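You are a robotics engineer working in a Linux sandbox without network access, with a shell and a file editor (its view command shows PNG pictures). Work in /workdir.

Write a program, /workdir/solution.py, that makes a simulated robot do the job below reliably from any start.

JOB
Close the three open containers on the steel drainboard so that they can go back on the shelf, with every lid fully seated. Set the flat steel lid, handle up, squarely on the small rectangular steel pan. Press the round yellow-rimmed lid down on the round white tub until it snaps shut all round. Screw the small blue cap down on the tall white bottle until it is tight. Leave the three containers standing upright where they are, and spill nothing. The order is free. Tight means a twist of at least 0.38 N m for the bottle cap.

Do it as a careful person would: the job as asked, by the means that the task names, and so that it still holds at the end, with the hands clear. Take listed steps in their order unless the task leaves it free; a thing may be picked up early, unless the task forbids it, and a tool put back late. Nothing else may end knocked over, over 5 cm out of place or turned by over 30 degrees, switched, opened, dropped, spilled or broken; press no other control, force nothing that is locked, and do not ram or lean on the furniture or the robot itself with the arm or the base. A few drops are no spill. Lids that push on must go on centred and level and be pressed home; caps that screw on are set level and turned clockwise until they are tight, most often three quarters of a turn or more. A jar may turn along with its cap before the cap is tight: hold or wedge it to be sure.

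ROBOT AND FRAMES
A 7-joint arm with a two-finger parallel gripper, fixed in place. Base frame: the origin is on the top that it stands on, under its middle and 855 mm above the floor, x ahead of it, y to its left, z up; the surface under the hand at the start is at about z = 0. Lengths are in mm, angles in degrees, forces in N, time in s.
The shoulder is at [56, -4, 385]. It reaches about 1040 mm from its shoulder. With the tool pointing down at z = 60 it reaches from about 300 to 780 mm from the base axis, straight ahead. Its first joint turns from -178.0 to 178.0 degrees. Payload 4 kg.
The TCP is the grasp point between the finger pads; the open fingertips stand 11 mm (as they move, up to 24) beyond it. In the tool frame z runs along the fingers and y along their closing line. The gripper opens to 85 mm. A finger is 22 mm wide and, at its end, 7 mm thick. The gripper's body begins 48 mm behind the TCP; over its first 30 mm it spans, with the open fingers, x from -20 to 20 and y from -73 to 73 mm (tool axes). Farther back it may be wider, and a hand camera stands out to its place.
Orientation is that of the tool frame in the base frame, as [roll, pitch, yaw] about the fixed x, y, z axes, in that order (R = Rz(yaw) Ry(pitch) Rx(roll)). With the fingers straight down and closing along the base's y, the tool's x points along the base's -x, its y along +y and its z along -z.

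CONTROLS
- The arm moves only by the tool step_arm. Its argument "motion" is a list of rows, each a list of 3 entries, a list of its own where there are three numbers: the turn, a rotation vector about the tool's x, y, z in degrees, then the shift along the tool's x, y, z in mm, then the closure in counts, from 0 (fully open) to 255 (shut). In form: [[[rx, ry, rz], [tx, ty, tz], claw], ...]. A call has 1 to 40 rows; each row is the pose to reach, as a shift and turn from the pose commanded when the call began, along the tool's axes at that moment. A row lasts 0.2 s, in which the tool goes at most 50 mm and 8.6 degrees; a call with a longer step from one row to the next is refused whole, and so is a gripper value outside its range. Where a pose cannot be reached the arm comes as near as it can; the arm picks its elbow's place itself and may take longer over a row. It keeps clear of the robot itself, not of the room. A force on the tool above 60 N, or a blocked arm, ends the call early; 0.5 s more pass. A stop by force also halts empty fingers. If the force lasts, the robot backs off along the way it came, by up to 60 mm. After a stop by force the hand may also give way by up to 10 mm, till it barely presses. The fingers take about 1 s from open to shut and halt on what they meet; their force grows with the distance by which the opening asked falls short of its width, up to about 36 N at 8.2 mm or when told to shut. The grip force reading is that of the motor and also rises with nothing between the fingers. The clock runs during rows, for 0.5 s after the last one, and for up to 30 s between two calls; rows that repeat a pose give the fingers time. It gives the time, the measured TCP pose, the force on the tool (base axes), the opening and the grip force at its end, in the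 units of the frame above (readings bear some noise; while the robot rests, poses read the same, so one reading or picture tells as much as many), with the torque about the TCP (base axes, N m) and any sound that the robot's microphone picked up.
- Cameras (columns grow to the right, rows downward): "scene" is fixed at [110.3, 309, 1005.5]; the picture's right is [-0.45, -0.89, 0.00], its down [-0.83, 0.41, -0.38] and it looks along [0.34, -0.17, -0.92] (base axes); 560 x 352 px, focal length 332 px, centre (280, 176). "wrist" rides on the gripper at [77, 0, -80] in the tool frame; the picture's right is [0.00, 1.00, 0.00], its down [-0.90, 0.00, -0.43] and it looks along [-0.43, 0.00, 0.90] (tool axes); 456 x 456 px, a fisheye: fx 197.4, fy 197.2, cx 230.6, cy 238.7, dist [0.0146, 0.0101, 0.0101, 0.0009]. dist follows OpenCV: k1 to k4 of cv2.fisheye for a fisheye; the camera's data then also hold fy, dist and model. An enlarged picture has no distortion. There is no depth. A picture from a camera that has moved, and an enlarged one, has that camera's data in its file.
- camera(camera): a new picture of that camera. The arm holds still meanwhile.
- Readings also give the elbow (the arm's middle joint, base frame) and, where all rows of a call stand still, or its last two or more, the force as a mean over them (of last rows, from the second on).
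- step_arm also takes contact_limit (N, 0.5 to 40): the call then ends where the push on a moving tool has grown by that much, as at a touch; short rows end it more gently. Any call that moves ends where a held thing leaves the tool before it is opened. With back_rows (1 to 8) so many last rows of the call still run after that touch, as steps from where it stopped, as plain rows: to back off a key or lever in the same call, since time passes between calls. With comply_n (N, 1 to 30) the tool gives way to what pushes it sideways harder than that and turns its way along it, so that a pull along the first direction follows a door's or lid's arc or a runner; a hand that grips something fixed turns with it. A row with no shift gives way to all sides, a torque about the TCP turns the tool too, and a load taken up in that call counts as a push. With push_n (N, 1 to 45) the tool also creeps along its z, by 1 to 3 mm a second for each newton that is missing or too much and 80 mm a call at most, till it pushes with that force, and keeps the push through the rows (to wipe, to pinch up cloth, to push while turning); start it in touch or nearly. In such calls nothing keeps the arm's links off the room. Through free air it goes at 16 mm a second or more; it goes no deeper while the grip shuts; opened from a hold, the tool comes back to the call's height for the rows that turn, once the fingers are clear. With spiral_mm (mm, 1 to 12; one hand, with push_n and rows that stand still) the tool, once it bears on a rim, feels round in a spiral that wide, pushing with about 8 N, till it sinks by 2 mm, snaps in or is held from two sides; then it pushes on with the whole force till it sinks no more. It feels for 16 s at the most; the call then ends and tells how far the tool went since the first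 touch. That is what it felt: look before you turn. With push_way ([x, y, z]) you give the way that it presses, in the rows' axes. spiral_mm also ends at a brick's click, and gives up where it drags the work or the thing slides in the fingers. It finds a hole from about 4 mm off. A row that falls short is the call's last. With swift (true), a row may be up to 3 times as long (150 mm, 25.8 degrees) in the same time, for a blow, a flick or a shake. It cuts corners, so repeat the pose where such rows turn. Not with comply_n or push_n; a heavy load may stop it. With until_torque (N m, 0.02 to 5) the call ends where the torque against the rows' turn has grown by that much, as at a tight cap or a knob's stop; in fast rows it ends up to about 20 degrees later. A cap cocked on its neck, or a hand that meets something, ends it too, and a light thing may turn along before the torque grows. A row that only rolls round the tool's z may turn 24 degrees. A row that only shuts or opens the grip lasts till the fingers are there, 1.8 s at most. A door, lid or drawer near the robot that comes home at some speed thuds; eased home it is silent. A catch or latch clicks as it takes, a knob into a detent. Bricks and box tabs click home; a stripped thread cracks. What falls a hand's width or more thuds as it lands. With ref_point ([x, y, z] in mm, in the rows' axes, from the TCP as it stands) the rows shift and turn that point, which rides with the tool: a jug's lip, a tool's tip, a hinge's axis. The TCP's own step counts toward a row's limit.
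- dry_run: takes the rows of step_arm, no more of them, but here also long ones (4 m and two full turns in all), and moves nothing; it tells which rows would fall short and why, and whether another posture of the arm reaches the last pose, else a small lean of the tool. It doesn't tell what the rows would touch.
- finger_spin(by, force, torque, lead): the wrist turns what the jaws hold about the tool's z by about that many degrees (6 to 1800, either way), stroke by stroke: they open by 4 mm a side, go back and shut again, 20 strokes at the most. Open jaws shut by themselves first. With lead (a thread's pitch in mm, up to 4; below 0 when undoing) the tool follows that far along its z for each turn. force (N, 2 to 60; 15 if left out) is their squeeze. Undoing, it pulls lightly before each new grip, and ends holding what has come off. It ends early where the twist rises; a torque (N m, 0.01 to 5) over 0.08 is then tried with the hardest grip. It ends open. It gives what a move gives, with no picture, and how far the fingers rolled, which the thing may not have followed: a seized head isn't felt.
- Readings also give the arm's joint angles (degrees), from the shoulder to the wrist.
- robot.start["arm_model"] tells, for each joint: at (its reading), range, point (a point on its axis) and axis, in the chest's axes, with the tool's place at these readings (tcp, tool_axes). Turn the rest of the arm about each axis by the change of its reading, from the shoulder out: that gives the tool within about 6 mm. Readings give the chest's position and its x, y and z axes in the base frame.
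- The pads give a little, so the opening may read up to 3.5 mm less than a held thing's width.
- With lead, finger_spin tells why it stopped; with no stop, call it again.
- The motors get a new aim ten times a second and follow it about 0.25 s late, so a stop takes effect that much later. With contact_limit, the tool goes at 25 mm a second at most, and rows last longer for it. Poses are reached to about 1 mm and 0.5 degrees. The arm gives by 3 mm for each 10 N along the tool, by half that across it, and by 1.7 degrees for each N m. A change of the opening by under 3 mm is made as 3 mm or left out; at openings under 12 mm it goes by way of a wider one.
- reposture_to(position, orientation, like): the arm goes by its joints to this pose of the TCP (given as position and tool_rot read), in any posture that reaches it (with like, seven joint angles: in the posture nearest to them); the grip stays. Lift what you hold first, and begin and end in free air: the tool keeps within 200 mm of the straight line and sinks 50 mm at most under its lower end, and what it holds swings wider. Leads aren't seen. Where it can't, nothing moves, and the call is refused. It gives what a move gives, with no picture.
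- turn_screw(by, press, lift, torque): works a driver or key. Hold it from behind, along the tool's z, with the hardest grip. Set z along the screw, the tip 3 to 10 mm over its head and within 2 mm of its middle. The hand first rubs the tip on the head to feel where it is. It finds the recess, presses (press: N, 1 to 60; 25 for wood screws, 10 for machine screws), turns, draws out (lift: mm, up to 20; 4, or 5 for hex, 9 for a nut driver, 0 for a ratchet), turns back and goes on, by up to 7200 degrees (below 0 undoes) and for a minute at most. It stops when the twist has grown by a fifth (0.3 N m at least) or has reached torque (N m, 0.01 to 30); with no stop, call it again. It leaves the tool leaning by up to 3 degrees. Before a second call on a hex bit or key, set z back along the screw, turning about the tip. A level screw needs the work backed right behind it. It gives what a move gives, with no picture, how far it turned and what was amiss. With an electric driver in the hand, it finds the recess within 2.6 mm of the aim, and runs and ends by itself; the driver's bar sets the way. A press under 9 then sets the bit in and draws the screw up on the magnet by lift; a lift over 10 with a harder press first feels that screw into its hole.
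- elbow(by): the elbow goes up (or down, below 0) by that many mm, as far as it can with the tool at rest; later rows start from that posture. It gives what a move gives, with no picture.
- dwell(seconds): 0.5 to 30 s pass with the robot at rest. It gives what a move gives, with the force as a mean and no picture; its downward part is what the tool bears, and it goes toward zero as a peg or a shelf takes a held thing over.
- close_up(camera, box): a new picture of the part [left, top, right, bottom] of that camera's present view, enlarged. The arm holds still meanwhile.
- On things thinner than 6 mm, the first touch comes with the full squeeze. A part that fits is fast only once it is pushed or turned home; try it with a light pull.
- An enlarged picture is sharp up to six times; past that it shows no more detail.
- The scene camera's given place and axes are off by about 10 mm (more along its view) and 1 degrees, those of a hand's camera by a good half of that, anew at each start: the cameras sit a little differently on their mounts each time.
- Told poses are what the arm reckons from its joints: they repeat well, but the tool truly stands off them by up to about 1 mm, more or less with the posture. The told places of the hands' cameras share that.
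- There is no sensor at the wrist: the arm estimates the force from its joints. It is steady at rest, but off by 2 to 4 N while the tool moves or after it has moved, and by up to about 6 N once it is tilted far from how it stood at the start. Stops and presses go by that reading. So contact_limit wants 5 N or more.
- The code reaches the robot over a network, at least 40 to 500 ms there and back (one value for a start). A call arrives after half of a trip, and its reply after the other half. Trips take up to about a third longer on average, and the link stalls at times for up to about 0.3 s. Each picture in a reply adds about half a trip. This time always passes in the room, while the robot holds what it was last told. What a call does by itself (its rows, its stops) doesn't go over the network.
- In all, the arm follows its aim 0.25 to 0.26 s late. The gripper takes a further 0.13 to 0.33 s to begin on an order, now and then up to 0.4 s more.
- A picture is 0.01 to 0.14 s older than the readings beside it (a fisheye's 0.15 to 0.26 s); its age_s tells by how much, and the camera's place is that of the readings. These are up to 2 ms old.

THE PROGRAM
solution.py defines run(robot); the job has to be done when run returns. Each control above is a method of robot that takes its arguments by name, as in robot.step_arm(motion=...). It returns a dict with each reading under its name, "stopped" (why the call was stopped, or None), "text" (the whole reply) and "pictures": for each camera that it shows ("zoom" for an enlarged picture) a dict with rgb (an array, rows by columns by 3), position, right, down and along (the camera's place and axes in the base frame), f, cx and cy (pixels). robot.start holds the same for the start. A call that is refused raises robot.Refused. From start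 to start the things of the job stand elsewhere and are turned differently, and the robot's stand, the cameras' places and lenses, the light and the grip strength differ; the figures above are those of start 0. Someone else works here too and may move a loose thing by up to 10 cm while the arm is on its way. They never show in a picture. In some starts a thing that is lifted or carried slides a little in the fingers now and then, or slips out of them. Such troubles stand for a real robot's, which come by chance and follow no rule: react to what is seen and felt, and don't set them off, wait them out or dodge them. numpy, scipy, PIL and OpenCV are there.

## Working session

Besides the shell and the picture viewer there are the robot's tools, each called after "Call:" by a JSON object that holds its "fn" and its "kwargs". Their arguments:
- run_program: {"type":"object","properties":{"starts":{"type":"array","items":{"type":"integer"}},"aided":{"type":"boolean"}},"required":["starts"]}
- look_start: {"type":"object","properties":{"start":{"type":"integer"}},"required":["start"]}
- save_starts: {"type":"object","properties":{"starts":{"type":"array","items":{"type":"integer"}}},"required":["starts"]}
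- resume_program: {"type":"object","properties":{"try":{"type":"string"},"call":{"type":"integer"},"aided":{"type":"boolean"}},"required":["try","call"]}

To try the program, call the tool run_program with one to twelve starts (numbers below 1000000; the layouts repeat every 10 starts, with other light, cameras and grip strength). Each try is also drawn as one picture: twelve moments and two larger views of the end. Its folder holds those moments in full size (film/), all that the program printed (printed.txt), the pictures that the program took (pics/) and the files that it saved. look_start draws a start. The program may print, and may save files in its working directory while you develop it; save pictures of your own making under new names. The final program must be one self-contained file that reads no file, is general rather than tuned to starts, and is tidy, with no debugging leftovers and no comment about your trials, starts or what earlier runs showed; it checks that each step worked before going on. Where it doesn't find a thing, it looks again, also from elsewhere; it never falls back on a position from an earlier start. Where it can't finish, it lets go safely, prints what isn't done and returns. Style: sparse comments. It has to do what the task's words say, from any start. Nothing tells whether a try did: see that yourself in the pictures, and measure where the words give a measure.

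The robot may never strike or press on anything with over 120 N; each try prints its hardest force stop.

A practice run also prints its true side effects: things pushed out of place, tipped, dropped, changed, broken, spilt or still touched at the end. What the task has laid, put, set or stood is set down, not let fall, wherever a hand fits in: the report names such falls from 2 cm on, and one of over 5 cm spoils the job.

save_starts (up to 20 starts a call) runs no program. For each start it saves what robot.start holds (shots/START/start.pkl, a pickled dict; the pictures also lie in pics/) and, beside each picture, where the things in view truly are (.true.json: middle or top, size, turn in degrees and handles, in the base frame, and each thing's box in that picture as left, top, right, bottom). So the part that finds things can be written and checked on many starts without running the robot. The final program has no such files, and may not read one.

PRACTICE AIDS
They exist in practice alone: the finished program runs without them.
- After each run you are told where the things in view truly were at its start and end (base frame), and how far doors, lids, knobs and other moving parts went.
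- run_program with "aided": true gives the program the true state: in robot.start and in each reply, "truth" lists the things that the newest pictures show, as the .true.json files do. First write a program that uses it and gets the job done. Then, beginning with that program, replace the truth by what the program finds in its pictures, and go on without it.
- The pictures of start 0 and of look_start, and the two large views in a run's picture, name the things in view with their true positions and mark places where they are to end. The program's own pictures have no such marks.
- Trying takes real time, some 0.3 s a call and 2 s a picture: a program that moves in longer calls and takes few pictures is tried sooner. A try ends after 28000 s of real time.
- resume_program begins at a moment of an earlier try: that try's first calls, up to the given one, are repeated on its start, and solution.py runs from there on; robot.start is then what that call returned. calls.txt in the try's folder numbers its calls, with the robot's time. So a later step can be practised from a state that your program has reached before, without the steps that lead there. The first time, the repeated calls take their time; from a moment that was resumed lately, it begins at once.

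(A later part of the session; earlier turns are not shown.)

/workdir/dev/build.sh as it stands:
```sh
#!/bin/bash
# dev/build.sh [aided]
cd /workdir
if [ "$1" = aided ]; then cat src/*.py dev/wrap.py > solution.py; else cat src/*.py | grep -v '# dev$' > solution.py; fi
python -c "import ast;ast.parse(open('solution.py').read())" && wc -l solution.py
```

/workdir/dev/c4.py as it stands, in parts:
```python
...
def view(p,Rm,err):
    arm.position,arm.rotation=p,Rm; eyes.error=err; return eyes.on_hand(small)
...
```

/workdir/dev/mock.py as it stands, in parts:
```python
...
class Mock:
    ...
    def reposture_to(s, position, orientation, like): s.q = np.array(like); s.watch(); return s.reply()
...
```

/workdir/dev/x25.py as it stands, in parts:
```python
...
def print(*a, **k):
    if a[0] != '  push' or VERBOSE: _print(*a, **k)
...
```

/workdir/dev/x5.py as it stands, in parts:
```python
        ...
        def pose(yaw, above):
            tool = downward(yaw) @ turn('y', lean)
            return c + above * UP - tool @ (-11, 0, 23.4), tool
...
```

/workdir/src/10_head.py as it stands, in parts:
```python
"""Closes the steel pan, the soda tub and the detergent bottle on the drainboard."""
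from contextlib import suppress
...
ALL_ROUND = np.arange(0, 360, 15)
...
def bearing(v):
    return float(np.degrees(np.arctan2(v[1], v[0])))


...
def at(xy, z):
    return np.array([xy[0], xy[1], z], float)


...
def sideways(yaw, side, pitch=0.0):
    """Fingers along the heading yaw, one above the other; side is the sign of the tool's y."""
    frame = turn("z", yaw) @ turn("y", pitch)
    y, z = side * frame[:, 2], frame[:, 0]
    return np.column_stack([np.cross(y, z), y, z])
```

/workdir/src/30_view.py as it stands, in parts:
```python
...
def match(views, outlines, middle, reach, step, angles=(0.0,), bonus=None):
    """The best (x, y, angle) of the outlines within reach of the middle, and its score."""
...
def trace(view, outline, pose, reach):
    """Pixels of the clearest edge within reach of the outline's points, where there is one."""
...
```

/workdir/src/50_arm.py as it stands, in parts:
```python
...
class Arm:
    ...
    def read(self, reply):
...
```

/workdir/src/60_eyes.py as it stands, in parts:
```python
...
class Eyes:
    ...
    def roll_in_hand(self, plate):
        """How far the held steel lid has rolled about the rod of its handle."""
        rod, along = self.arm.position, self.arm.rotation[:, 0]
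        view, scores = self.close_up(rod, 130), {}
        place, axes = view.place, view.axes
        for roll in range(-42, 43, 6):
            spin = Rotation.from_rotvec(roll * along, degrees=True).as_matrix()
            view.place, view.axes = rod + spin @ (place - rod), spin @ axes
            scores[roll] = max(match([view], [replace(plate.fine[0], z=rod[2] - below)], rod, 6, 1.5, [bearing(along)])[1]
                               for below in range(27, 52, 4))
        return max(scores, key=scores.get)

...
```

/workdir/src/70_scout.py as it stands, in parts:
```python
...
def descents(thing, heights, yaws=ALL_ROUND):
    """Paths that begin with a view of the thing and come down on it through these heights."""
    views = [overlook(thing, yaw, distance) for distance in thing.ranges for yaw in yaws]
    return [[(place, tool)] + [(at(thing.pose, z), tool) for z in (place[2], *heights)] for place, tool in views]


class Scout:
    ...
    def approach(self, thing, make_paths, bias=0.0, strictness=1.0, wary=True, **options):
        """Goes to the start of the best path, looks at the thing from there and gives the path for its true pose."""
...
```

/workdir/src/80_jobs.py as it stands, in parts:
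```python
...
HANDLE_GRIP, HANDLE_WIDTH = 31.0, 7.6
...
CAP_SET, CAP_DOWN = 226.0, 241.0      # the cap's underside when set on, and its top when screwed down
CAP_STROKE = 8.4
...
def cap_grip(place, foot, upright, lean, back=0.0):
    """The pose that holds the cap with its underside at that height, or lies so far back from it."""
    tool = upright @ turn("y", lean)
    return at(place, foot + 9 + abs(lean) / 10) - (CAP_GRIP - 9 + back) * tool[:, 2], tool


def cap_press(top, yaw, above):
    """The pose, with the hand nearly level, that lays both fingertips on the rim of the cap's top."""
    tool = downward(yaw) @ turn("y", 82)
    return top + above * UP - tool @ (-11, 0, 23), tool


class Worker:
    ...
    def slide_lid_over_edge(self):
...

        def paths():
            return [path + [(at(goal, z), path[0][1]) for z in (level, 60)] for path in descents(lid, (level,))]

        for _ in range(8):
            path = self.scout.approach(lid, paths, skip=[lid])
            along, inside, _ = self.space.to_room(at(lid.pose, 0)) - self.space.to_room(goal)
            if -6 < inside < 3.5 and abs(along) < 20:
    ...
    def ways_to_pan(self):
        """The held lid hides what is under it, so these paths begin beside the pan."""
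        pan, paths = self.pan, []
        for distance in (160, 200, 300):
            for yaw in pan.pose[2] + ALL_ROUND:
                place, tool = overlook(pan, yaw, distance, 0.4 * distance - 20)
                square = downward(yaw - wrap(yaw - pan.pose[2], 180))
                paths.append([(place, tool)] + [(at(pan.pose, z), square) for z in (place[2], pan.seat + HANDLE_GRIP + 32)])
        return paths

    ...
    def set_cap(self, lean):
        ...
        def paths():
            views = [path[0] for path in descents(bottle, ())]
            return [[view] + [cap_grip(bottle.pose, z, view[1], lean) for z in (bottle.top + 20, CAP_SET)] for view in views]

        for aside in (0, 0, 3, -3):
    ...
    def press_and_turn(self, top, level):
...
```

```bash
cd /workdir && awk 'length>120 {print FILENAME":"FNR": "$0}' src/*.py | grep -v '# dev$'; sed -n '/def tighten_cap/,$p' src/80_jobs.py
```

```text
src/30_view.py:186:         visible = visible * [np.abs(off) > 0.7 * (view.place[2] - z) for view, off in zip(views, offs)]   # not from above
src/50_arm.py:132:             postures = knots[:, :3, None] + legs[:, :, None] * np.linspace(0, 1, int(np.abs(legs).max() / step) + 3)[:, None]
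src/50_arm.py:134:             return (np.linalg.norm(legs, axis=2) * (1 + crowding.mean(2) / 4)).sum(1), crowding.max((1, 2)), gap.min((1, 2))
src/50_arm.py:172:             self.read(self.robot.reposture_to(position=position.tolist(), orientation=angles.tolist(), like=joints.tolist()))
src/60_eyes.py:77:             scores[roll] = max(match([view], [replace(plate.fine[0], z=rod[2] - below)], rod, 6, 1.5, [bearing(along)])[1]
src/70_scout.py:149:         if min(score / thing.least_score, share / (0.45 if reach > 40 else 0.65)) > strictness * (0.75 if thing.on else 1):
src/80_jobs.py:129:             paths += [[(place, sideways(yaw, side)) for place in (at(back, 170), back, grip, at(grip, 170))] for side in (1, -1)]
src/80_jobs.py:304:                 paths.append([(place, tool)] + [(at(pan.pose, z), square) for z in (place[2], pan.seat + HANDLE_GRIP + 32)])
src/80_jobs.py:311:         path = self.scout.approach(plate, lambda: descents(plate, (height + 30, height), plate.pose[2] + np.array([0, 180])), skip=[plate, plate.on])
src/80_jobs.py:378:             return [[view] + [cap_grip(bottle.pose, z, view[1], lean) for z in (bottle.top + 20, CAP_SET)] for view in views]
src/80_jobs.py:432:         paths = [[cap_press(top, yaw - CAP_STROKE * strokes, above) for strokes, above in ((0, 60), (0, 12), (0, 0), (5, 0), (5, 60))]
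    def tighten_cap(self):
        """The bottle is held by pressing it down on the board, through the fingertips that turn the cap."""
        arm, cap = self.arm, self.cap
        arm.move(opening=35)
        self.scout.find(cap)
        top = at(cap.pose, CAP_DOWN)
        paths = [[cap_press(top, yaw - CAP_STROKE * strokes, above) for strokes, above in ((0, 60), (0, 12), (0, 0), (5, 0), (5, 60))]
                 for yaw in ALL_ROUND]
        path = paths[arm.travel(paths, skip=[cap, self.bottle], push=PRESS_FORCE)]
        self.scout.confirm(cap)
        arm.feel_to(path[1][0])
        self.press_and_turn(top, path[2][0][2])

    def press_and_turn(self, top, level):
        arm, firm_strokes = self.arm, 0
        free = np.r_[arm.force, arm.torque]
        self.cap_down = arm.touch(level - 6) and arm.position[2] < level + 2.2
        if self.cap_down:
            upright, pivot = arm.rotation[2], (top - arm.position) @ arm.rotation
            spin = Rotation.from_rotvec(-CAP_STROKE * upright, degrees=True).as_matrix()
            for _ in range(5):
                if abs(arm.width - arm.opening) > 3:      # a finger has folded; it springs back when relieved
                    self.bear_down(0, free, upright)
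                if self.bear_down(PRESS_FORCE, free, upright) > LEAST_PRESS:
                    arm.move(rotation=arm.rotation @ spin, twist=CAP_STROKE + 0.1, hold=0, ref_point=pivot.tolist())
                    firm_strokes += arm.force[2] - free[2] > LEAST_PRESS
                    print("swung", arm.force - free[:3], round((arm.torque - free[3:]) @ arm.rotation[:, 2], 2), arm.width, arm.stopped)  # dev
                if firm_strokes == 4:
                    break
            self.bear_down(0, free, upright)
        arm.move(arm.position + 60 * UP, step=8)
        if firm_strokes < 2:
            raise Trouble("the blue cap is not tight")

    def bear_down(self, force, free, upright):
        """Pushes straight down with that force, as far as the wrist can, on both fingers alike; gives the push."""
        arm = self.arm
        for _ in range(8):
            push, uneven = arm.force - free[:3], (arm.torque - free[3:]) @ arm.rotation[:, 2]
            missing = force - max(arm.force[2], push[2])
            if abs(missing) < 3 and np.hypot(*push[:2]) < 3 and abs(uneven) < 0.15:
                break
            shift = at(push / SIDE_STIFFNESS, 0) - np.clip(missing / 2.3, -6, 10) * arm.rotation @ upright
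            arm.move(arm.position + shift, arm.rotation @ turn("z", uneven / ROLL_STIFFNESS), step=3)
            print("  push", arm.force - free[:3], round((arm.torque - free[3:]) @ arm.rotation[:, 2], 2), arm.position, arm.width)  # dev
            if abs(missing) > 3 and abs(arm.force[2] - free[2] - push[2]) < min(abs(missing) / 5, 3):
                break
        return arm.force[2] - free[2]


def run(robot):
    worker = Worker(robot)
    jobs = {"the tub": worker.close_tub, "the pan": worker.close_pan, "the bottle": worker.close_bottle}
    undone = [name for name, job in jobs.items() if not worker.attempt(job)]
    with suppress(*worker.setbacks):
        worker.clear_hand()
    print(f"Not closed: {', '.join(undone)}." if undone else "All three containers are closed.")
```

```bash
cd /workdir && python - <<'E'
def rep(f, old, new):
    s=open(f).read(); assert s.count(old)==1, (f, old); open(f,'w').write(s.replace(old,new))
rep('src/30_view.py', """        visible = visible * [np.abs(off) > 0.7 * (view.place[2] - z) for view, off in zip(views, offs)]   # not from above
        darkest = np.where(visible > 0, tone, 255).min(0) * np.minimum(visible.sum(0) / min(3, len(views)), 1)
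""", """        from_aside = visible * [np.abs(off) > 0.7 * (view.place[2] - z) for view, off in zip(views, offs)]
        darkest = np.where(from_aside > 0, tone, 255).min(0) * np.minimum(from_aside.sum(0) / min(3, len(views)), 1)
""")
rep('src/50_arm.py', """            postures = knots[:, :3, None] + legs[:, :, None] * np.linspace(0, 1, int(np.abs(legs).max() / step) + 3)[:, None]
            crowding, gap = (a.reshape(len(knots), 3, -1) for a in self.crowding(postures.reshape(-1, 7), hand))
            return (np.linalg.norm(legs, axis=2) * (1 + crowding.mean(2) / 4)).sum(1), crowding.max((1, 2)), gap.min((1, 2))
""", """            shares = np.linspace(0, 1, int(np.abs(legs).max() / step) + 3)
            postures = knots[:, :3, None] + legs[:, :, None] * shares[:, None]
            crowding, gap = (a.reshape(len(knots), 3, -1) for a in self.crowding(postures.reshape(-1, 7), hand))
            cost = (np.linalg.norm(legs, axis=2) * (1 + crowding.mean(2) / 4)).sum(1)
            return cost, crowding.max((1, 2)), gap.min((1, 2))
""")
rep('src/50_arm.py', """            self.read(self.robot.reposture_to(position=position.tolist(), orientation=angles.tolist(), like=joints.tolist()))
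""", """            self.read(self.robot.reposture_to(position=position.tolist(), orientation=angles.tolist(),
                                              like=joints.tolist()))
""")
rep('src/60_eyes.py', """        place, axes = view.place, view.axes
""", """        place, axes = view.place, view.axes
        outlines = [replace(plate.fine[0], z=rod[2] - below) for below in range(27, 52, 4)]
""")
rep('src/60_eyes.py', """            scores[roll] = max(match([view], [replace(plate.fine[0], z=rod[2] - below)], rod, 6, 1.5, [bearing(along)])[1]
                               for below in range(27, 52, 4))
""", """            scores[roll] = max(match([view], [outline], rod, 6, 1.5, [bearing(along)])[1] for outline in outlines)
""")
rep('src/70_scout.py', """        if min(score / thing.least_score, share / (0.45 if reach > 40 else 0.65)) > strictness * (0.75 if thing.on else 1):
            return pose * (1, 1, thing.square)
""", """        sureness = min(score / thing.least_score, share / (0.45 if reach > 40 else 0.65))
        return pose * (1, 1, thing.square) if sureness > strictness * (0.75 if thing.on else 1) else None
""")
rep('src/80_jobs.py', """            paths += [[(place, sideways(yaw, side)) for place in (at(back, 170), back, grip, at(grip, 170))] for side in (1, -1)]
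""", """            places = (at(back, 170), back, grip, at(grip, 170))
            paths += [[(place, sideways(yaw, side)) for place in places] for side in (1, -1)]
""")
rep('src/80_jobs.py', """                paths.append([(place, tool)] + [(at(pan.pose, z), square) for z in (place[2], pan.seat + HANDLE_GRIP + 32)])
""", """                paths.append([(place, tool)] + [(at(pan.pose, z), square) for z in (place[2], hover)])
""")
rep('src/80_jobs.py', "        pan, paths = self.pan, []\n", "        pan, paths, hover = self.pan, [], self.pan.seat + HANDLE_GRIP + 32\n")
rep('src/80_jobs.py', """        path = self.scout.approach(plate, lambda: descents(plate, (height + 30, height), plate.pose[2] + np.array([0, 180])), skip=[plate, plate.on])
""", """
        def paths():
            return descents(plate, (height + 30, height), plate.pose[2] + np.array([0, 180]))

        path = self.scout.approach(plate, paths, skip=[plate, plate.on])
""")
rep('src/80_jobs.py', """            views = [path[0] for path in descents(bottle, ())]
            return [[view] + [cap_grip(bottle.pose, z, view[1], lean) for z in (bottle.top + 20, CAP_SET)] for view in views]
""", """            return [[(place, tool)] + [cap_grip(bottle.pose, z, tool, lean) for z in (bottle.top + 20, CAP_SET)]
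                    for (place, tool), _ in descents(bottle, ())]
""")
rep('src/80_jobs.py', """        paths = [[cap_press(top, yaw - CAP_STROKE * strokes, above) for strokes, above in ((0, 60), (0, 12), (0, 0), (5, 0), (5, 60))]
                 for yaw in ALL_ROUND]
""", """        stations = ((0, 60), (0, 12), (0, 0), (5 * CAP_STROKE, 0), (5 * CAP_STROKE, 60))
        paths = [[cap_press(top, yaw - turned, above) for turned, above in stations] for yaw in ALL_ROUND]
""")
rep('src/80_jobs.py', """    def press_and_turn(self, top, level):
""", """    def press_and_turn(self, top, level):
        \"\"\"Feels that the cap is down, then turns it till the bottle or the fingertips slip under the push.\"\"\"
""")
rep('src/10_head.py', '"""Closes the steel pan, the soda tub and the detergent bottle on the drainboard."""', '"""Closes the tub, the steel pan and the bottle on the drainboard."""')
E
dev/build.sh; awk 'length>120' solution.py | wc -l; grep -n '#' solution.py | cut -c1-150; grep -n 'print(' solution.py
```

```text
1486 solution.py
0
363:# The fixed surroundings as boxes (low corner, high corner) in the room frame: its origin is the
364:# basin's back corner at the drainboard, x points to the back wall and y away from the basin.
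369:    [(-FAR, 0, -FAR), (FAR, FAR, 0)],                                # drainboard
370:    [(-FAR, -FAR, -FAR), (FAR, -SINK_WIDTH, 0)],                     # divider and beyond
371:    [(-FAR, -FAR, -FAR), (-SINK_LENGTH, FAR, 30)],                   # front rim
372:    [(-FAR, -FAR, -FAR), (FAR, FAR, -200)],                          # floor of the basin
373:    [(-30, -FAR, -FAR), (FAR, FAR, 12)],                             # back ledge with the hose
374:    [(42, -FAR, -FAR), (FAR, FAR, 175)],                             # back upstand
376:    [(99, -FAR, -FAR), (FAR, FAR, FAR)],                             # wall
377:    [(-FAR, 726, -FAR), (FAR, FAR, 215)],                            # side upstand
378:    [(-208, -FAR, 720), (FAR, FAR, FAR)],                            # shelf
379:    [(-150, 600, 650), (FAR, 700, FAR)],                             # its bracket
381:    [(-165, -400, -FAR), (FAR, -100, 260)],                          # taps and spout
585:            if self.position[2] < start - 6:      # an earlier stop may come from the joints' friction
694:    lines([(42 + 48j, 42 + 418j)], 125, tone=blueness),                                  # the poster
696:    lines([(42 - 400j, 42 + 700j)], 145, signed=False),                                  # the upstands
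799:# Place of the hand (room frame), yaw and lean for each view of the board.
802:# Change of yaw, sideways shift and least distance for each view of the calibration.
1008:# Heights of the TCP (mm) and the width between the pads at each grip.
1013:LID_AHEAD = 58.4          # from the TCP to the middle of the pinched lid, at the least
1014:LID_INSIDE = 16.0         # from the basin's edge to the middle of the lid, ready for the pinch
1015:DRAG_SHARE = 0.9          # how far the lid follows the fingertips that drag it
1017:LID_TOUCH = 136.4         # height of the TCP with the shut fingers on the tub's lid
1018:SIDE_STIFFNESS, ROLL_STIFFNESS = 2.5, 0.5     # of the arm, N/mm and N m/degree
1019:CAP_SET, CAP_DOWN = 226.0, 241.0      # the cap's underside when set on, and its top when screwed down
1021:PRESS_FORCE, LEAST_PRESS = 53.0, 42.0     # each newton holds the bottle by about 0.01 N m
1022:# How far a held thing may shift (mm) and tilt (degrees) along and about the tool's axes.
1109:                    arm.move(opening=self.held[1] + 8, hold=2)      # so that what hangs askew can settle
1118:    # The tub
1224:        arm.move(arm.position - 49 * arm.rotation[:, 2], step=50, hold=2)      # briskly, or the tub is dragged along
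1272:        stroke = at(arm.force - light, 0) / SIDE_STIFFNESS - 14 * UP      # a slanting push would tip the tub
1282:    # The pan
1349:    # The bottle
1453:                if abs(arm.width - arm.opening) > 3:      # a finger has folded; it springs back when relieved
854:                print(f"Trouble: {trouble}")
1061:                print(f"Trouble: {trouble}")
1486:    print(f"Not closed: {', '.join(undone)}." if undone else "All three containers are closed.")
```

```bash
cd /workdir && cp solution.py dev/final_v1.py
```

```text
(no output)
```

Call:
{"fn": "run_program", "kwargs": {"starts": [60,61,62,63,64,65,66,67,68,69,70,71]}}

```text
start 60: the program ran to its end; ended at 914 s after 442 calls; force stops 0; side effects: none; picture: runs/065_start60/film.png
truly, at the start (base frame, mm): steel pan lid middle [305.0, 373.0, 18.0], turned -171.0 degrees; sixth size steel pan middle [574.0, 312.0, 33.0], turned -85.0 degrees; soda crystals tub middle [386.0, 177.0, 54.0], turned 112.0 degrees; pot detergent bottle middle [591.0, 80.0, 119.0], turned -173.0 degrees; lid middle [400.0, 19.0, 5.0], turned -90.0 degrees; left mixer hot tap middle [635.0, -280.0, 158.0], turned to 0.0 degrees (shut 0.0, open 120.0); left swing spout middle [573.0, -332.0, 201.0], turned to -38.0 degrees (shut -70.0, open 70.0); bottle cap middle [280.0, 230.0, 9.0], turned -90.0 degrees
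truly, at the end (base frame, mm): steel pan lid middle [574.0, 312.0, 83.0], turned -86.0 degrees; sixth size steel pan middle [574.0, 312.0, 33.0], turned -85.0 degrees; soda crystals tub middle [387.0, 174.0, 54.0], turned 113.0 degrees; pot detergent bottle middle [591.0, 83.0, 119.0], turned 176.0 degrees; bottle cap middle [591.0, 83.0, 232.0], turned -83.0 degrees; lid middle [387.0, 174.0, 107.0], turned -59.0 degrees; left mixer hot tap middle [635.0, -280.0, 158.0], turned to 0.0 degrees (shut 0.0, open 120.0); left swing spout middle [573.0, -332.0, 201.0], turned to -38.0 degrees (shut -70.0, open 70.0)
truly, parts that move: left mixer hot tap turns from 0 (shut) to 120 (open) degrees: 0 at the start, 0 to 0 on the way, 0 at the end; left swing spout turns from -70 (shut) to 70 (open) degrees: -38 at the start, -38 to -38 on the way, -38 at the end; left mixer cold tap turns from 0 (shut) to 120 (open) degrees: 0 at the start, 0 to 0 on the way, 0 at the end
All three containers are closed.

start 61: the program ran to its end; ended at 774 s after 381 calls; force stops 0; side effects: none; picture: runs/065_start61/film.png
truly, at the start (base frame, mm): steel pan lid middle [184.0, 315.0, 18.0], turned -96.0 degrees; sixth size steel pan middle [520.0, 347.0, 33.0], turned 23.0 degrees; soda crystals tub middle [597.0, 137.0, 54.0], turned 22.0 degrees; pot detergent bottle middle [346.0, 81.0, 119.0], turned -157.0 degrees; lid middle [400.0, -108.0, 5.0], turned -90.0 degrees; bottle cap middle [280.0, 180.0, 9.0], turned -90.0 degrees
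truly, at the end (base frame, mm): steel pan lid middle [521.0, 346.0, 83.0], turned 23.0 degrees; soda crystals tub middle [598.0, 131.0, 54.0], turned 24.0 degrees; pot detergent bottle middle [344.0, 82.0, 119.0], turned -176.0 degrees; bottle cap middle [344.0, 82.0, 232.0], turned -43.0 degrees; lid middle [598.0, 132.0, 107.0], turned -92.0 degrees
truly, parts that move: left swing spout turns from -70 (shut) to 70 (open) degrees: -38 at the start, -38 to -38 on the way, -38 at the end; left mixer hot tap turns from 0 (shut) to 120 (open) degrees: 0 at the start, 0 to 0 on the way, 0 at the end
All three containers are closed.

start 62: the program ran to its end; ended at 881 s after 433 calls; force stops 0; side effects: none; picture: runs/065_start62/film.png
truly, at the start (base frame, mm): steel pan lid middle [244.0, 455.0, 18.0], turned -101.0 degrees; sixth size steel pan middle [564.0, 412.0, 33.0], turned 114.0 degrees; soda crystals tub middle [445.0, 181.0, 54.0], turned 57.0 degrees; pot detergent bottle middle [581.0, 68.0, 119.0], turned -91.0 degrees; bottle cap middle [280.0, 230.0, 9.0], turned -90.0 degrees; lid middle [400.0, 29.0, 5.0], turned -90.0 degrees
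truly, at the end (base frame, mm): steel pan lid middle [563.0, 412.0, 83.0], turned -66.0 degrees; sixth size steel pan middle [564.0, 412.0, 33.0], turned 114.0 degrees; soda crystals tub middle [445.0, 175.0, 54.0], turned 59.0 degrees; pot detergent bottle middle [581.0, 72.0, 119.0], turned -112.0 degrees; bottle cap middle [581.0, 72.0, 232.0], turned -92.0 degrees; lid middle [445.0, 175.0, 107.0], turned -76.0 degrees; left mixer hot tap middle [635.0, -280.0, 158.0], turned to 0.0 degrees (shut 0.0, open 120.0); left swing spout middle [573.0, -332.0, 201.0], turned to -38.0 degrees (shut -70.0, open 70.0)
truly, parts that move: left swing spout turns from -70 (shut) to 70 (open) degrees: -38 at the start, -38 to -38 on the way, -38 at the end; left mixer hot tap turns from 0 (shut) to 120 (open) degrees: 0 at the start, 0 to 0 on the way, 0 at the end; left mixer cold tap turns from 0 (shut) to 120 (open) degrees: 0 at the start, 0 to 0 on the way, 0 at the end
All three containers are closed.

start 63: the program ran to its end; ended at 888 s after 454 calls; force stops 0; side effects: none; picture: runs/065_start63/film.png
truly, at the start (base frame, mm): steel pan lid middle [197.0, 435.0, 18.0], turned -126.0 degrees; sixth size steel pan middle [535.0, 425.0, 33.0], turned 176.0 degrees; soda crystals tub middle [428.0, 129.0, 54.0], turned 135.0 degrees; pot detergent bottle middle [558.0, -62.0, 119.0], turned -177.0 degrees; bottle cap middle [280.0, 230.0, 9.0], turned -90.0 degrees
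truly, at the end (base frame, mm): steel pan lid middle [535.0, 425.0, 83.0], turned 176.0 degrees; pot detergent bottle middle [557.0, -62.0, 119.0], turned 168.0 degrees; bottle cap middle [557.0, -62.0, 232.0], turned -120.0 degrees; left mixer hot tap middle [635.0, -280.0, 158.0], turned to 0.0 degrees (shut 0.0, open 120.0); lid middle [425.0, 136.0, 107.0], turned 153.0 degrees; left swing spout middle [573.0, -332.0, 201.0], turned to -38.0 degrees (shut -70.0, open 70.0)
truly, parts that move: left swing spout turns from -70 (shut) to 70 (open) degrees: -38 at the start, -38 to -38 on the way, -38 at the end; left mixer hot tap turns from 0 (shut) to 120 (open) degrees: 0 at the start, 0 to 0 on the way, 0 at the end
All three containers are closed.

start 64: the program ran to its end; ended at 723 s after 417 calls; force stops 0; side effects: none; picture: runs/065_start64/film.png
truly, at the start (base frame, mm): steel pan lid middle [180.0, 363.0, 18.0], turned 3.0 degrees; sixth size steel pan middle [450.0, 437.0, 33.0], turned -117.0 degrees; soda crystals tub middle [418.0, 172.0, 54.0], turned -2.0 degrees; pot detergent bottle middle [550.0, 43.0, 119.0], turned -61.0 degrees; left swing spout middle [573.0, -332.0, 201.0], turned to -38.0 degrees (shut -70.0, open 70.0)
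truly, at the end (base frame, mm): steel pan lid middle [512.0, 410.0, 83.0], turned -119.0 degrees; sixth size steel pan middle [511.0, 410.0, 33.0], turned -118.0 degrees; pot detergent bottle middle [552.0, 44.0, 119.0], turned -76.0 degrees; bottle cap middle [552.0, 44.0, 232.0], turned -118.0 degrees; lid middle [419.0, 169.0, 107.0], turned -74.0 degrees; left mixer hot tap middle [635.0, -280.0, 158.0], turned to 0.0 degrees (shut 0.0, open 120.0); left swing spout middle [573.0, -332.0, 201.0], turned to -38.0 degrees (shut -70.0, open 70.0)
truly, parts that move: left swing spout turns from -70 (shut) to 70 (open) degrees: -38 at the start, -38 to -38 on the way, -38 at the end; left mixer hot tap turns from 0 (shut) to 120 (open) degrees: 0 at the start, 0 to 0 on the way, 0 at the end; left mixer cold tap turns from 0 (shut) to 120 (open) degrees: 0 at the start, 0 to 0 on the way, 0 at the end
All three containers are closed.

start 65: the program ran to its end; ended at 875 s after 474 calls; force stops 0; side effects: none; picture: runs/065_start65/film.png
truly, at the start (base frame, mm): steel pan lid middle [205.0, 372.0, 18.0], turned 6.0 degrees; sixth size steel pan middle [433.0, 446.0, 33.0], turned 170.0 degrees; soda crystals tub middle [551.0, 271.0, 54.0], turned -6.0 degrees; pot detergent bottle middle [569.0, 41.0, 119.0], turned 168.0 degrees; lid middle [400.0, 22.0, 5.0], turned -90.0 degrees
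truly, at the end (base frame, mm): steel pan lid middle [434.0, 446.0, 83.0], turned 169.0 degrees; sixth size steel pan middle [433.0, 446.0, 33.0], turned 170.0 degrees; pot detergent bottle middle [570.0, 42.0, 119.0], turned 149.0 degrees; bottle cap middle [570.0, 42.0, 232.0], turned -91.0 degrees; lid middle [550.0, 272.0, 106.0], turned -150.0 degrees; left mixer hot tap middle [635.0, -280.0, 158.0], turned to 0.0 degrees (shut 0.0, open 120.0); left swing spout middle [573.0, -332.0, 201.0], turned to -38.0 degrees (shut -70.0, open 70.0)
truly, parts that move: left swing spout turns from -70 (shut) to 70 (open) degrees: -38 at the start, -38 to -38 on the way, -38 at the end; left mixer hot tap turns from 0 (shut) to 120 (open) degrees: 0 at the start, 0 to 0 on the way, 0 at the end; left mixer cold tap turns from 0 (shut) to 120 (open) degrees: 0 at the start, 0 to 0 on the way, 0 at the end
Trouble: the steel lid is no longer in its place
All three containers are closed.

start 66: the program ran to its end; ended at 705 s after 404 calls; force stops 0; side effects: none; picture: runs/065_start66/film.png
truly, at the start (base frame, mm): steel pan lid middle [121.0, 349.0, 18.0], turned 54.0 degrees; sixth size steel pan middle [543.0, 432.0, 33.0], turned -29.0 degrees; soda crystals tub middle [394.0, 219.0, 54.0], turned -178.0 degrees; pot detergent bottle middle [544.0, 170.0, 119.0], turned 141.0 degrees; bottle cap middle [280.0, 230.0, 9.0], turned -90.0 degrees
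truly, at the end (base frame, mm): steel pan lid middle [544.0, 431.0, 83.0], turned 151.0 degrees; sixth size steel pan middle [543.0, 432.0, 33.0], turned -29.0 degrees; soda crystals tub middle [395.0, 217.0, 54.0], turned -177.0 degrees; pot detergent bottle middle [543.0, 175.0, 119.0], turned 123.0 degrees; bottle cap middle [543.0, 175.0, 232.0], turned -53.0 degrees; lid middle [395.0, 216.0, 107.0], turned -57.0 degrees
truly, parts that move: left swing spout turns from -70 (shut) to 70 (open) degrees: -38 at the start, -38 to -38 on the way, -38 at the end; left mixer hot tap turns from 0 (shut) to 120 (open) degrees: 0 at the start, 0 to 0 on the way, 0 at the end
All three containers are closed.

start 67: the program ran to its end; ended at 1054 s after 516 calls; force stops 0; side effects: none; picture: runs/065_start67/film.png
truly, at the start (base frame, mm): steel pan lid middle [197.0, 383.0, 18.0], turned 98.0 degrees; sixth size steel pan middle [499.0, 377.0, 33.0], turned -83.0 degrees; soda crystals tub middle [519.0, 202.0, 54.0], turned 87.0 degrees; pot detergent bottle middle [543.0, 38.0, 119.0], turned 51.0 degrees; bottle cap middle [230.0, 230.0, 9.0], turned -90.0 degrees; lid middle [393.0, -20.0, 5.0], turned -90.0 degrees
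truly, at the end (base frame, mm): steel pan lid middle [500.0, 376.0, 83.0], turned 97.0 degrees; sixth size steel pan middle [499.0, 377.0, 33.0], turned -83.0 degrees; soda crystals tub middle [519.0, 203.0, 54.0], turned 88.0 degrees; pot detergent bottle middle [540.0, 43.0, 119.0], turned 35.0 degrees; bottle cap middle [540.0, 43.0, 232.0], turned -56.0 degrees; lid middle [519.0, 203.0, 106.0], turned -180.0 degrees; left mixer hot tap middle [585.0, -280.0, 158.0], turned to 0.0 degrees (shut 0.0, open 120.0); left swing spout middle [523.0, -332.0, 201.0], turned to -38.0 degrees (shut -70.0, open 70.0)
truly, parts that move: left swing spout turns from -70 (shut) to 70 (open) degrees: -38 at the start, -38 to -38 on the way, -38 at the end; left mixer hot tap turns from 0 (shut) to 120 (open) degrees: 0 at the start, 0 to 0 on the way, 0 at the end
Trouble: the steel lid does not sit squarely
All three containers are closed.

start 68: the program ran to its end; ended at 1008 s after 623 calls; force stops 0; side effects: pan lid was dropped, not set down; steel pan lid was let fall 8 cm into its place; picture: runs/065_start68/film.png
truly, at the start (base frame, mm): steel pan lid middle [391.0, 233.0, 18.0], turned 10.0 degrees; sixth size steel pan middle [633.0, -90.0, 33.0], turned 130.0 degrees; soda crystals tub middle [457.0, -180.0, 54.0], turned -111.0 degrees; pot detergent bottle middle [374.0, -366.0, 119.0], turned 30.0 degrees
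truly, at the end (base frame, mm): steel pan lid middle [633.0, -92.0, 83.0], turned -50.0 degrees; sixth size steel pan middle [633.0, -90.0, 33.0], turned 130.0 degrees; soda crystals tub middle [457.0, -178.0, 54.0], turned -110.0 degrees; pot detergent bottle middle [377.0, -367.0, 119.0], turned 6.0 degrees; bottle cap middle [377.0, -367.0, 232.0], turned -148.0 degrees; lid middle [457.0, -178.0, 106.0], turned 116.0 degrees; left mixer hot tap middle [216.0, -612.0, 158.0], turned to 0.0 degrees (shut 0.0, open 120.0); left swing spout middle [136.0, -605.0, 201.0], turned to -38.0 degrees (shut -70.0, open 70.0)
truly, parts that move: left swing spout turns from -70 (shut) to 70 (open) degrees: -38 at the start, -38 to -38 on the way, -38 at the end; left mixer hot tap turns from 0 (shut) to 120 (open) degrees: 0 at the start, 0 to 0 on the way, 0 at the end
Trouble: the steel lid is no longer in its place
Trouble: the arm was stopped: stopped in row 6: the held thing left the tool; the commanded pose is now the measured one
Trouble: the steel lid does not sit squarely
Trouble: the arm was stopped: stopped in row 8: the held thing left the tool; the commanded pose is now the measured one
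All three containers are closed.

start 69: the program ran to its end; ended at 699 s after 409 calls; force stops 0; side effects: none; picture: runs/065_start69/film.png
truly, at the start (base frame, mm): steel pan lid middle [385.0, 153.0, 18.0], turned 69.0 degrees; sixth size steel pan middle [559.0, -30.0, 33.0], turned 20.0 degrees; soda crystals tub middle [383.0, -192.0, 54.0], turned 167.0 degrees; pot detergent bottle middle [291.0, -390.0, 119.0], turned -92.0 degrees; lid middle [224.0, -271.0, 5.0], turned -135.0 degrees; left swing spout middle [100.0, -640.0, 201.0], turned to -38.0 degrees (shut -70.0, open 70.0); left mixer hot tap middle [180.0, -647.0, 158.0], turned to 0.0 degrees (shut 0.0, open 120.0); bottle cap middle [290.0, -35.0, 9.0], turned -135.0 degrees
truly, at the end (base frame, mm): steel pan lid middle [557.0, -30.0, 83.0], turned -160.0 degrees; sixth size steel pan middle [559.0, -30.0, 33.0], turned 20.0 degrees; soda crystals tub middle [383.0, -190.0, 54.0], turned 167.0 degrees; pot detergent bottle middle [292.0, -386.0, 119.0], turned -111.0 degrees; bottle cap middle [292.0, -386.0, 232.0], turned -134.0 degrees; lid middle [383.0, -190.0, 107.0], turned 120.0 degrees; left mixer hot tap middle [180.0, -647.0, 158.0], turned to 0.0 degrees (shut 0.0, open 120.0); left swing spout middle [100.0, -640.0, 201.0], turned to -38.0 degrees (shut -70.0, open 70.0)
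truly, parts that move: left swing spout turns from -70 (shut) to 70 (open) degrees: -38 at the start, -38 to -38 on the way, -38 at the end; left mixer hot tap turns from 0 (shut) to 120 (open) degrees: 0 at the start, 0 to 0 on the way, 0 at the end; left mixer cold tap turns from 0 (shut) to 120 (open) degrees: 0 at the start, 0 to 0 on the way, 0 at the end
All three containers are closed.

start 70: the program ran to its end; ended at 748 s after 408 calls; force stops 0; side effects: none; picture: runs/065_start70/film.png
truly, at the start (base frame, mm): steel pan lid middle [305.0, 373.0, 18.0], turned -171.0 degrees; sixth size steel pan middle [574.0, 312.0, 33.0], turned -85.0 degrees; soda crystals tub middle [386.0, 177.0, 54.0], turned 112.0 degrees; pot detergent bottle middle [591.0, 80.0, 119.0], turned -173.0 degrees; bottle cap middle [280.0, 230.0, 9.0], turned -90.0 degrees; lid middle [400.0, 19.0, 5.0], turned -90.0 degrees
truly, at the end (base frame, mm): steel pan lid middle [575.0, 310.0, 83.0], turned -86.0 degrees; sixth size steel pan middle [574.0, 312.0, 33.0], turned -85.0 degrees; soda crystals tub middle [424.0, 219.0, 54.0], turned 113.0 degrees; pot detergent bottle middle [595.0, 84.0, 119.0], turned 170.0 degrees; bottle cap middle [595.0, 84.0, 232.0], turned 1.0 degrees; lid middle [424.0, 219.0, 106.0], turned -62.0 degrees; left mixer hot tap middle [635.0, -280.0, 158.0], turned to 0.0 degrees (shut 0.0, open 120.0)
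truly, parts that move: left swing spout turns from -70 (shut) to 70 (open) degrees: -38 at the start, -38 to -38 on the way, -38 at the end; left mixer hot tap turns from 0 (shut) to 120 (open) degrees: 0 at the start, 0 to 0 on the way, 0 at the end
All three containers are closed.

start 71: the program ran to its end; ended at 716 s after 410 calls; force stops 0; side effects: none; picture: runs/065_start71/film.png
truly, at the start (base frame, mm): steel pan lid middle [184.0, 315.0, 18.0], turned -96.0 degrees; sixth size steel pan middle [520.0, 347.0, 33.0], turned 23.0 degrees; soda crystals tub middle [597.0, 137.0, 54.0], turned 22.0 degrees; pot detergent bottle middle [346.0, 81.0, 119.0], turned -157.0 degrees
truly, at the end (base frame, mm): steel pan lid middle [519.0, 346.0, 83.0], turned 22.0 degrees; sixth size steel pan middle [520.0, 347.0, 33.0], turned 23.0 degrees; soda crystals tub middle [599.0, 137.0, 54.0], turned 22.0 degrees; pot detergent bottle middle [347.0, 83.0, 119.0], turned -170.0 degrees; bottle cap middle [347.0, 83.0, 232.0], turned -38.0 degrees; lid middle [599.0, 137.0, 107.0], turned -91.0 degrees
truly, parts that move: left swing spout turns from -70 (shut) to 70 (open) degrees: -38 at the start, -38 to -38 on the way, -38 at the end; left mixer hot tap turns from 0 (shut) to 120 (open) degrees: 0 at the start, 0 to 0 on the way, 0 at the end
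All three containers are closed.
```

View /workdir/runs/065_start68/film.png

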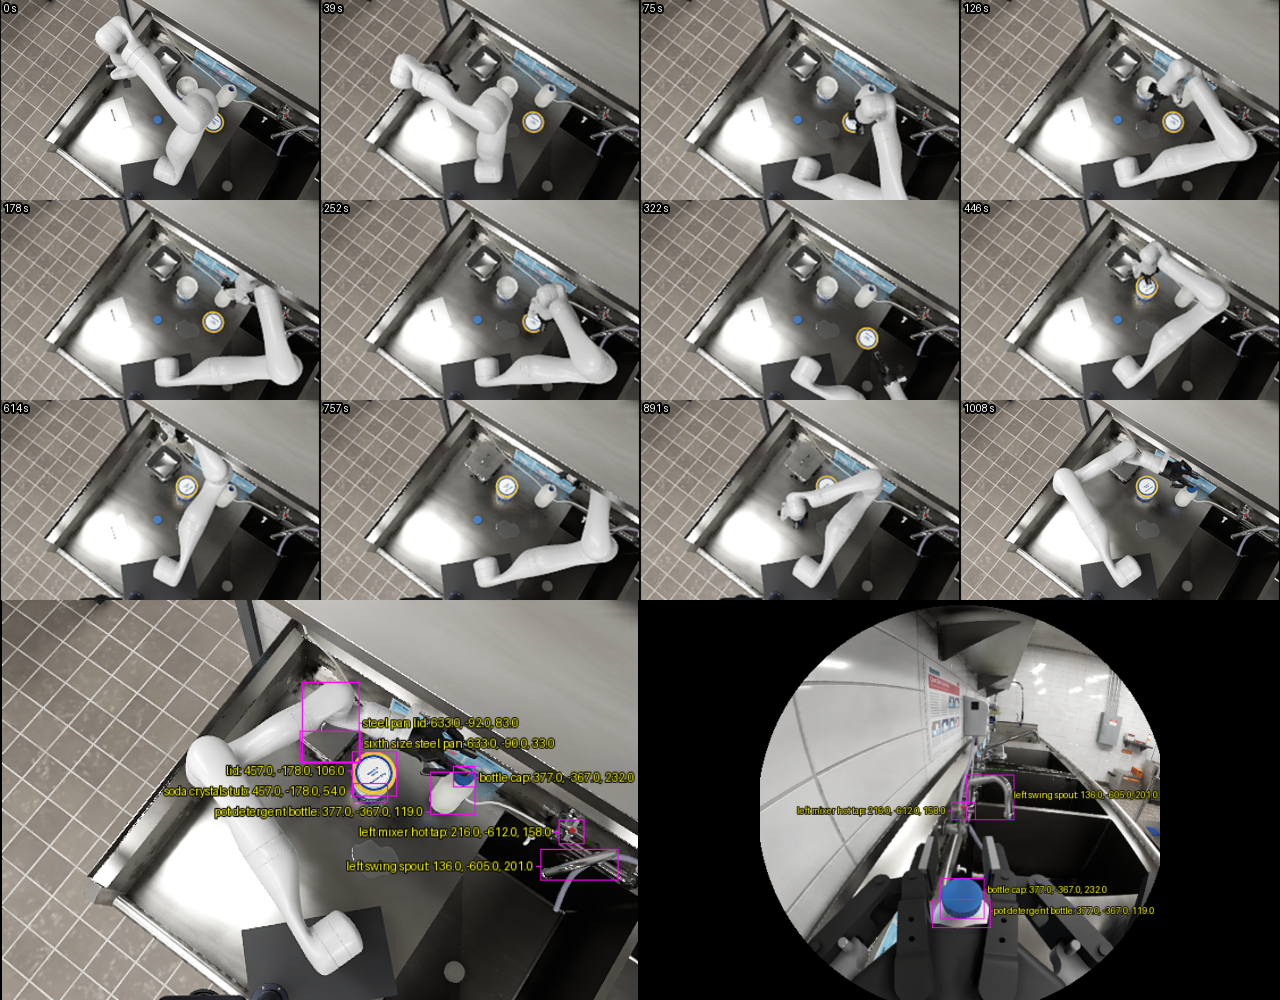

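```bash
cd /workdir; ls runs/065_start68/pics | wc -l; ls runs/065_start68/pics | grep png | tail -45 | tr '\n' ' '; awk 'NR>=270' runs/065_start68/calls.txt | awk '{printf "%s:%s:%s ", $1,$2,substr($4,1,4)}'
```

```text
174
339_zoom.png 344_zoom.png 349_zoom.png 354_zoom.png 358_zoom.png 359_wrist.png 362_zoom.png 366_zoom.png 372_zoom.png 377_zoom.png 394_zoom.png 399_zoom.png 403_zoom.png 407_zoom.png 411_zoom.png 418_zoom.png 425_zoom.png 430_zoom.png 447_zoom.png 448_zoom.png 460_zoom.png 470_zoom.png 473_zoom.png 478_zoom.png 488_zoom.png 494_zoom.png 498_zoom.png 513_zoom.png 516_zoom.png 521_zoom.png 525_zoom.png 531_zoom.png 538_zoom.png 558_zoom.png 559_zoom.png 572_zoom.png 579_zoom.png 587_zoom.png 592_zoom.png 607_zoom.png 610_zoom.png 620_zoom.png 625_zoom.png 646_zoom.png 654_zoom.png 270:476.4:repo 271:477.3:step 272:478.3:step 273:478.3:clos 274:480.1:step 275:483.4:repo 276:485.0:repo 277:486.8:repo 278:487.8:repo 279:488.7:step 280:488.8:clos 281:490.3:step 282:491.2:step 283:492.2:step 284:497.0:step 285:498.0:step 286:498.9:step 287:499.0:clos 288:501.1:step 289:503.0:step 290:506.2:repo 291:507.6:repo 292:509.2:repo 293:511.0:repo 294:511.9:step 295:512.9:step 296:513.8:step 297:513.9:clos 298:517.1:repo 299:518.8:step 300:519.8:step 301:520.7:step 302:520.8:clos 303:523.5:repo 304:524.4:step 305:525.4:step 306:525.4:clos 307:527.9:repo 308:529.7:repo 309:531.5:repo 310:532.4:step 311:532.5:clos 312:534.9:repo 313:536.9:repo 314:537.9:step 315:537.9:clos 316:538.2:came 317:540.1:repo 318:541.1:step 319:541.1:clos 320:543.6:repo 321:545.6:repo 322:546.5:step 323:546.6:clos 324:547.8:step 325:550.4:repo 326:552.1:repo 327:553.1:step 328:553.1:clos 329:554.7:step 330:555.6:step 331:556.5:step 332:561.4:step 333:561.5:clos 334:563.6:step 335:565.5:step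 336:566.7:step 337:567.7:step 338:568.6:step 339:570.2:step 340:572.1:step 341:574.1:step 342:575.6:step 343:578.7:repo 344:580.5:repo 345:582.7:repo 346:583.7:step 347:584.6:step 348:585.5:step 349:585.6:clos 350:588.2:repo 351:589.2:step 352:590.1:step 353:591.1:step 354:591.1:clos 355:593.7:repo 356:594.6:step 357:595.6:step 358:595.6:clos 359:598.5:repo 360:600.7:repo 361:601.6:step 362:601.7:clos 363:603.9:repo 364:605.6:repo 365:606.6:step 366:606.6:clos 367:609.0:repo 368:611.0:repo 369:612.8:repo 370:613.7:step 371:614.7:step 372:614.7:clos 373:616.3:step 374:618.9:repo 375:620.5:repo 376:622.1:repo 377:623.5:repo 378:624.4:step 379:624.5:clos 380:626.0:step 381:630.9:step 382:631.8:step 383:632.8:step 384:632.8:clos 385:634.9:step 386:636.9:step 387:638.0:step 388:639.0:step 389:641.1:step 390:642.1:step 391:647.1:repo 392:649.0:repo 393:651.1:repo 394:653.2:repo 395:655.4:repo 396:657.5:repo 397:659.5:repo 398:660.5:step 399:661.4:step 400:661.5:clos 401:661.8:clos 402:664.7:step 403:665.6:step 404:668.7:step 405:669.6:step 406:670.6:step 407:677.4:step 408:679.1:step 409:680.5:step 410:682.1:repo 411:683.0:step 412:683.1:clos 413:685.2:step 414:686.1:step 415:689.0:repo 416:690.7:repo 417:692.4:repo 418:693.9:repo 419:694.9:step 420:695.8:step 421:696.8:step 422:696.8:clos 423:699.0:repo 424:699.9:step 425:700.0:clos 426:701.9:repo 427:703.3:repo 428:704.7:repo 429:705.7:step 430:705.7:clos 431:708.9:repo 432:711.3:repo 433:713.7:repo 434:716.1:repo 435:718.5:repo 436:720.8:repo 437:721.8:step 438:722.7:step 439:722.8:clos 440:723.8:step 441:726.3:repo 442:728.1:repo 443:729.9:repo 444:730.9:step 445:730.9:clos 446:732.5:step 447:733.4:step 448:738.3:step 449:738.3:clos 450:740.4:step 451:742.4:step 452:743.6:step 453:744.5:step 454:745.5:step 455:747.6:step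 456:749.4:step 457:751.4:step 458:752.5:step 459:755.2:repo 460:757.0:repo 461:758.0:step 462:758.9:step 463:759.0:clos 464:761.6:repo 465:762.6:step 466:762.6:clos 467:765.2:repo 468:766.2:step 469:767.1:step 470:768.1:step 471:768.1:clos 472:771.7:repo 473:774.0:repo 474:775.0:step 475:775.0:clos 476:776.4:step 477:779.7:repo 478:781.5:repo 479:783.4:repo 480:784.3:step 481:784.4:clos 482:785.9:step 483:786.8:step 484:787.8:step 485:792.6:step 486:793.5:step 487:794.5:step 488:794.5:clos 489:796.6:step 490:797.6:step 491:798.5:step 492:800.5:step 493:801.7:step 494:802.6:step 495:803.6:step 496:804.5:step 497:805.5:step 498:807.6:step 499:808.6:step 500:814.2:repo 501:816.6:repo 502:819.0:repo 503:821.5:repo 504:823.9:repo 505:826.3:repo 506:827.2:step 507:827.3:clos 508:827.6:clos 509:830.5:step 510:831.4:step 511:832.4:step 512:835.4:step 513:836.3:step 514:837.3:step 515:845.0:step 516:846.8:step 517:848.1:step 518:850.2:repo 519:851.1:step 520:851.2:clos 521:853.3:step 522:854.3:step 523:856.9:repo 524:858.6:repo 525:860.5:repo 526:861.4:step 527:861.5:clos 528:863.1:step 529:868.6:repo 530:870.9:repo 531:873.2:repo 532:874.1:step 533:875.1:step 534:876.0:step 535:876.0:clos 536:877.5:step 537:881.1:step 538:882.1:step 539:883.0:step 540:883.1:clos 541:885.1:step 542:886.0:step 543:887.0:step 544:888.9:step 545:890.9:step 546:892.6:step 547:893.5:step 548:895.7:repo 549:897.8:repo 550:899.7:repo 551:900.6:step 552:901.6:step 553:902.5:step 554:902.6:clos 555:904.2:step 556:905.1:step 557:905.2:clos 558:906.6:step 559:907.6:step 560:908.5:step 561:913.7:step 562:915.3:step 563:917.0:step 564:918.0:step 565:920.5:repo 566:921.4:step 567:921.5:clos 568:922.9:step 569:923.8:step 570:924.8:step 571:926.5:step 572:926.6:clos 573:928.6:step 574:929.5:step 575:932.1:step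 576:933.7:step 577:937.8:step 578:939.4:step 579:940.7:step 580:943.5:step 581:945.3:step 582:946.8:step 583:950.9:step 584:952.5:step 585:954.0:step 586:955.8:step 587:957.3:step 588:959.5:repo 589:961.6:repo 590:963.1:repo 591:964.0:step 592:964.1:clos 593:968.0:repo 594:969.8:repo 595:971.7:repo 596:973.6:repo 597:975.5:repo 598:977.4:repo 599:978.4:step 600:978.4:clos 601:981.2:step 602:982.1:step 603:983.1:step 604:986.5:step 605:988.1:step 606:989.6:step 607:990.8:step 608:991.7:step 609:992.7:step 610:993.5:step 611:994.5:step 612:995.4:step 613:996.2:step 614:997.6:step 615:998.4:step 616:999.7:step 617:1001.1:step 618:1002.4:step 619:1003.8:step 620:1005.0:step 621:1006.1:step 622:1008.5:step 
```

```bash
cd /workdir && for f in runs/*/trace.txt; do grep -B3 -H 'left the tool.* 0\.[0-9]$' $f | grep -E 'left the tool' | sed 's/step_arm.*stopped in//; s/: the held.*one//' | cut -c6-100; done; echo; grep -h 'slipped out\|hangs askew\|not meet the pan\|squarely' runs/*/trace.txt | sort | uniq -c; echo; python - <<'E'
import glob,re,numpy as np
for f in sorted(glob.glob('/workdir/runs/*/trace.txt')):
    L=open(f).read().splitlines()
    for i,l in enumerate(L):
        m=re.match(r'  !! moved (.*?) \[(.*?)\] \[(.*?)\]',l)
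        if m:
            a,b=[np.array(eval(m.group(k))) for k in (2,3)]
            if np.linalg.norm(a-b)>28:
                step=[x for x in L[:i] if x.startswith('[')][-1]; nxt=[x for x in L[i:] if 'sight' in x][:1]; prev=[x for x in L[:i] if 'sight' in x][-1:]
                print(f.split('/')[3], m.group(1)[:9], round(np.linalg.norm(a-b)), step.split()[-1], '| prev', [' '.join(p.split()[:6]) for p in prev], '| next', [' '.join(p.split()[:6])+' '+p.split()[-1] for p in nxt])
E
grep -h '^plate' runs/04[5-9]*/trace.txt runs/064*/trace.txt | tr -d '[]' | awk '{d=sqrt($2*$2+$3*$3); printf "%.1f/%.1f ", d, $4}'
```

```text
035_start18/trace.txt:  [325]  row 4 [347.1, 266.3, 98.4] 0.0
035_start18/trace.txt:  [390]  row 7 [347.5, 268.3, 140.8] 0.0
035_start22/trace.txt:  [268] reposture_to [] the held thing left the tool; the commanded pose 
035_start4/trace.txt:  [238] reposture_to [] the held thing left the tool; the commanded pose i
045_start45/trace.txt:  [841]  row 6 [204.1, 371.4, 121.9] 0.0
048_start39/trace.txt:  [294]  row 8 [385.1, 153.3, 140.9] 0.0
064_start1019/trace.txt:  [291]  row 6 [384.2, 152.2, 124.3] 0.0

      1 Trouble: the steel lid does not sit squarely
      1 Trouble: the yellow lid has slipped out

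035_start0 soda crys 62 calibrate | prev [] | next ['[73] t130 sight tub r30 FAIL 237']
035_start29 soda crys 52 lay_lid | prev ['[151] t261 sight tub r12 ok'] | next ['[169] t293 sight yellow lid r30 251']
042_start40 soda crys 66 calibrate | prev [] | next ['[80] t141 sight tub r30 FAIL 237']
045_start41 pot deter 60 make_sure | prev ['[109] t161 sight blue cap r30'] | next ['[113] t166 sight yellow lid r30 150']
048_start1016 soda crys 87 calibrate | prev ['[50] t116 sight bottle r30 ok'] | next ['[97] t209 sight tub r30 FAIL 237']
048_start32 soda crys 92 calibrate | prev ['[96] t171 sight blue cap r30'] | next ['[102] t180 sight yellow lid r30 149']
049_start1014 soda crys 83 slide_lid_over_edge | prev ['[117] t205 sight tub r30 ok'] | next ['[123] t217 sight yellow lid r30 150']
064_start50 soda crys 97 calibrate | prev ['[41] t93 sight bottle r30 ok'] | next ['[82] t158 sight tub r30 FAIL 237']
1.0/-0.1 0.8/0.2 1.6/-0.3 0.7/0.5 2.2/0.1 1.3/0.6 1.3/0.4 0.6/-0.2 1.4/-0.2 2.0/-0.1 0.5/-0.5 1.2/0.0 2.5/-0.3 0.4/0.0 1.0/0.5 0.9/0.1 0.6/0.2 1.7/-0.4 1.0/-0.4 0.7/0.2 0.4/0.5 0.9/0.0 0.6/0.1 0.7/-0.3 0.2/0.0 1.0/-0.1 0.7/-0.1 0.2/0.1 1.5/0.2 0.5/-0.0 0.9/0.3 0.7/0.0 2.3/0.4 1.4/-0.4 1.1/0.1 3.7/0.4 0.9/-0.1 1.2/-0.2 0.6/-0.2 0.7/-0.3 0.9/-0.1 0.8/0.2 1.9/-0.2 0.7/-0.1 0.2/0.3 2.2/0.3 2.2/0.2 0.3/0.2 0.7/-0.0 0.5/0.0 0.3/-0.0 0.6/0.2 0.9/-0.1 
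```

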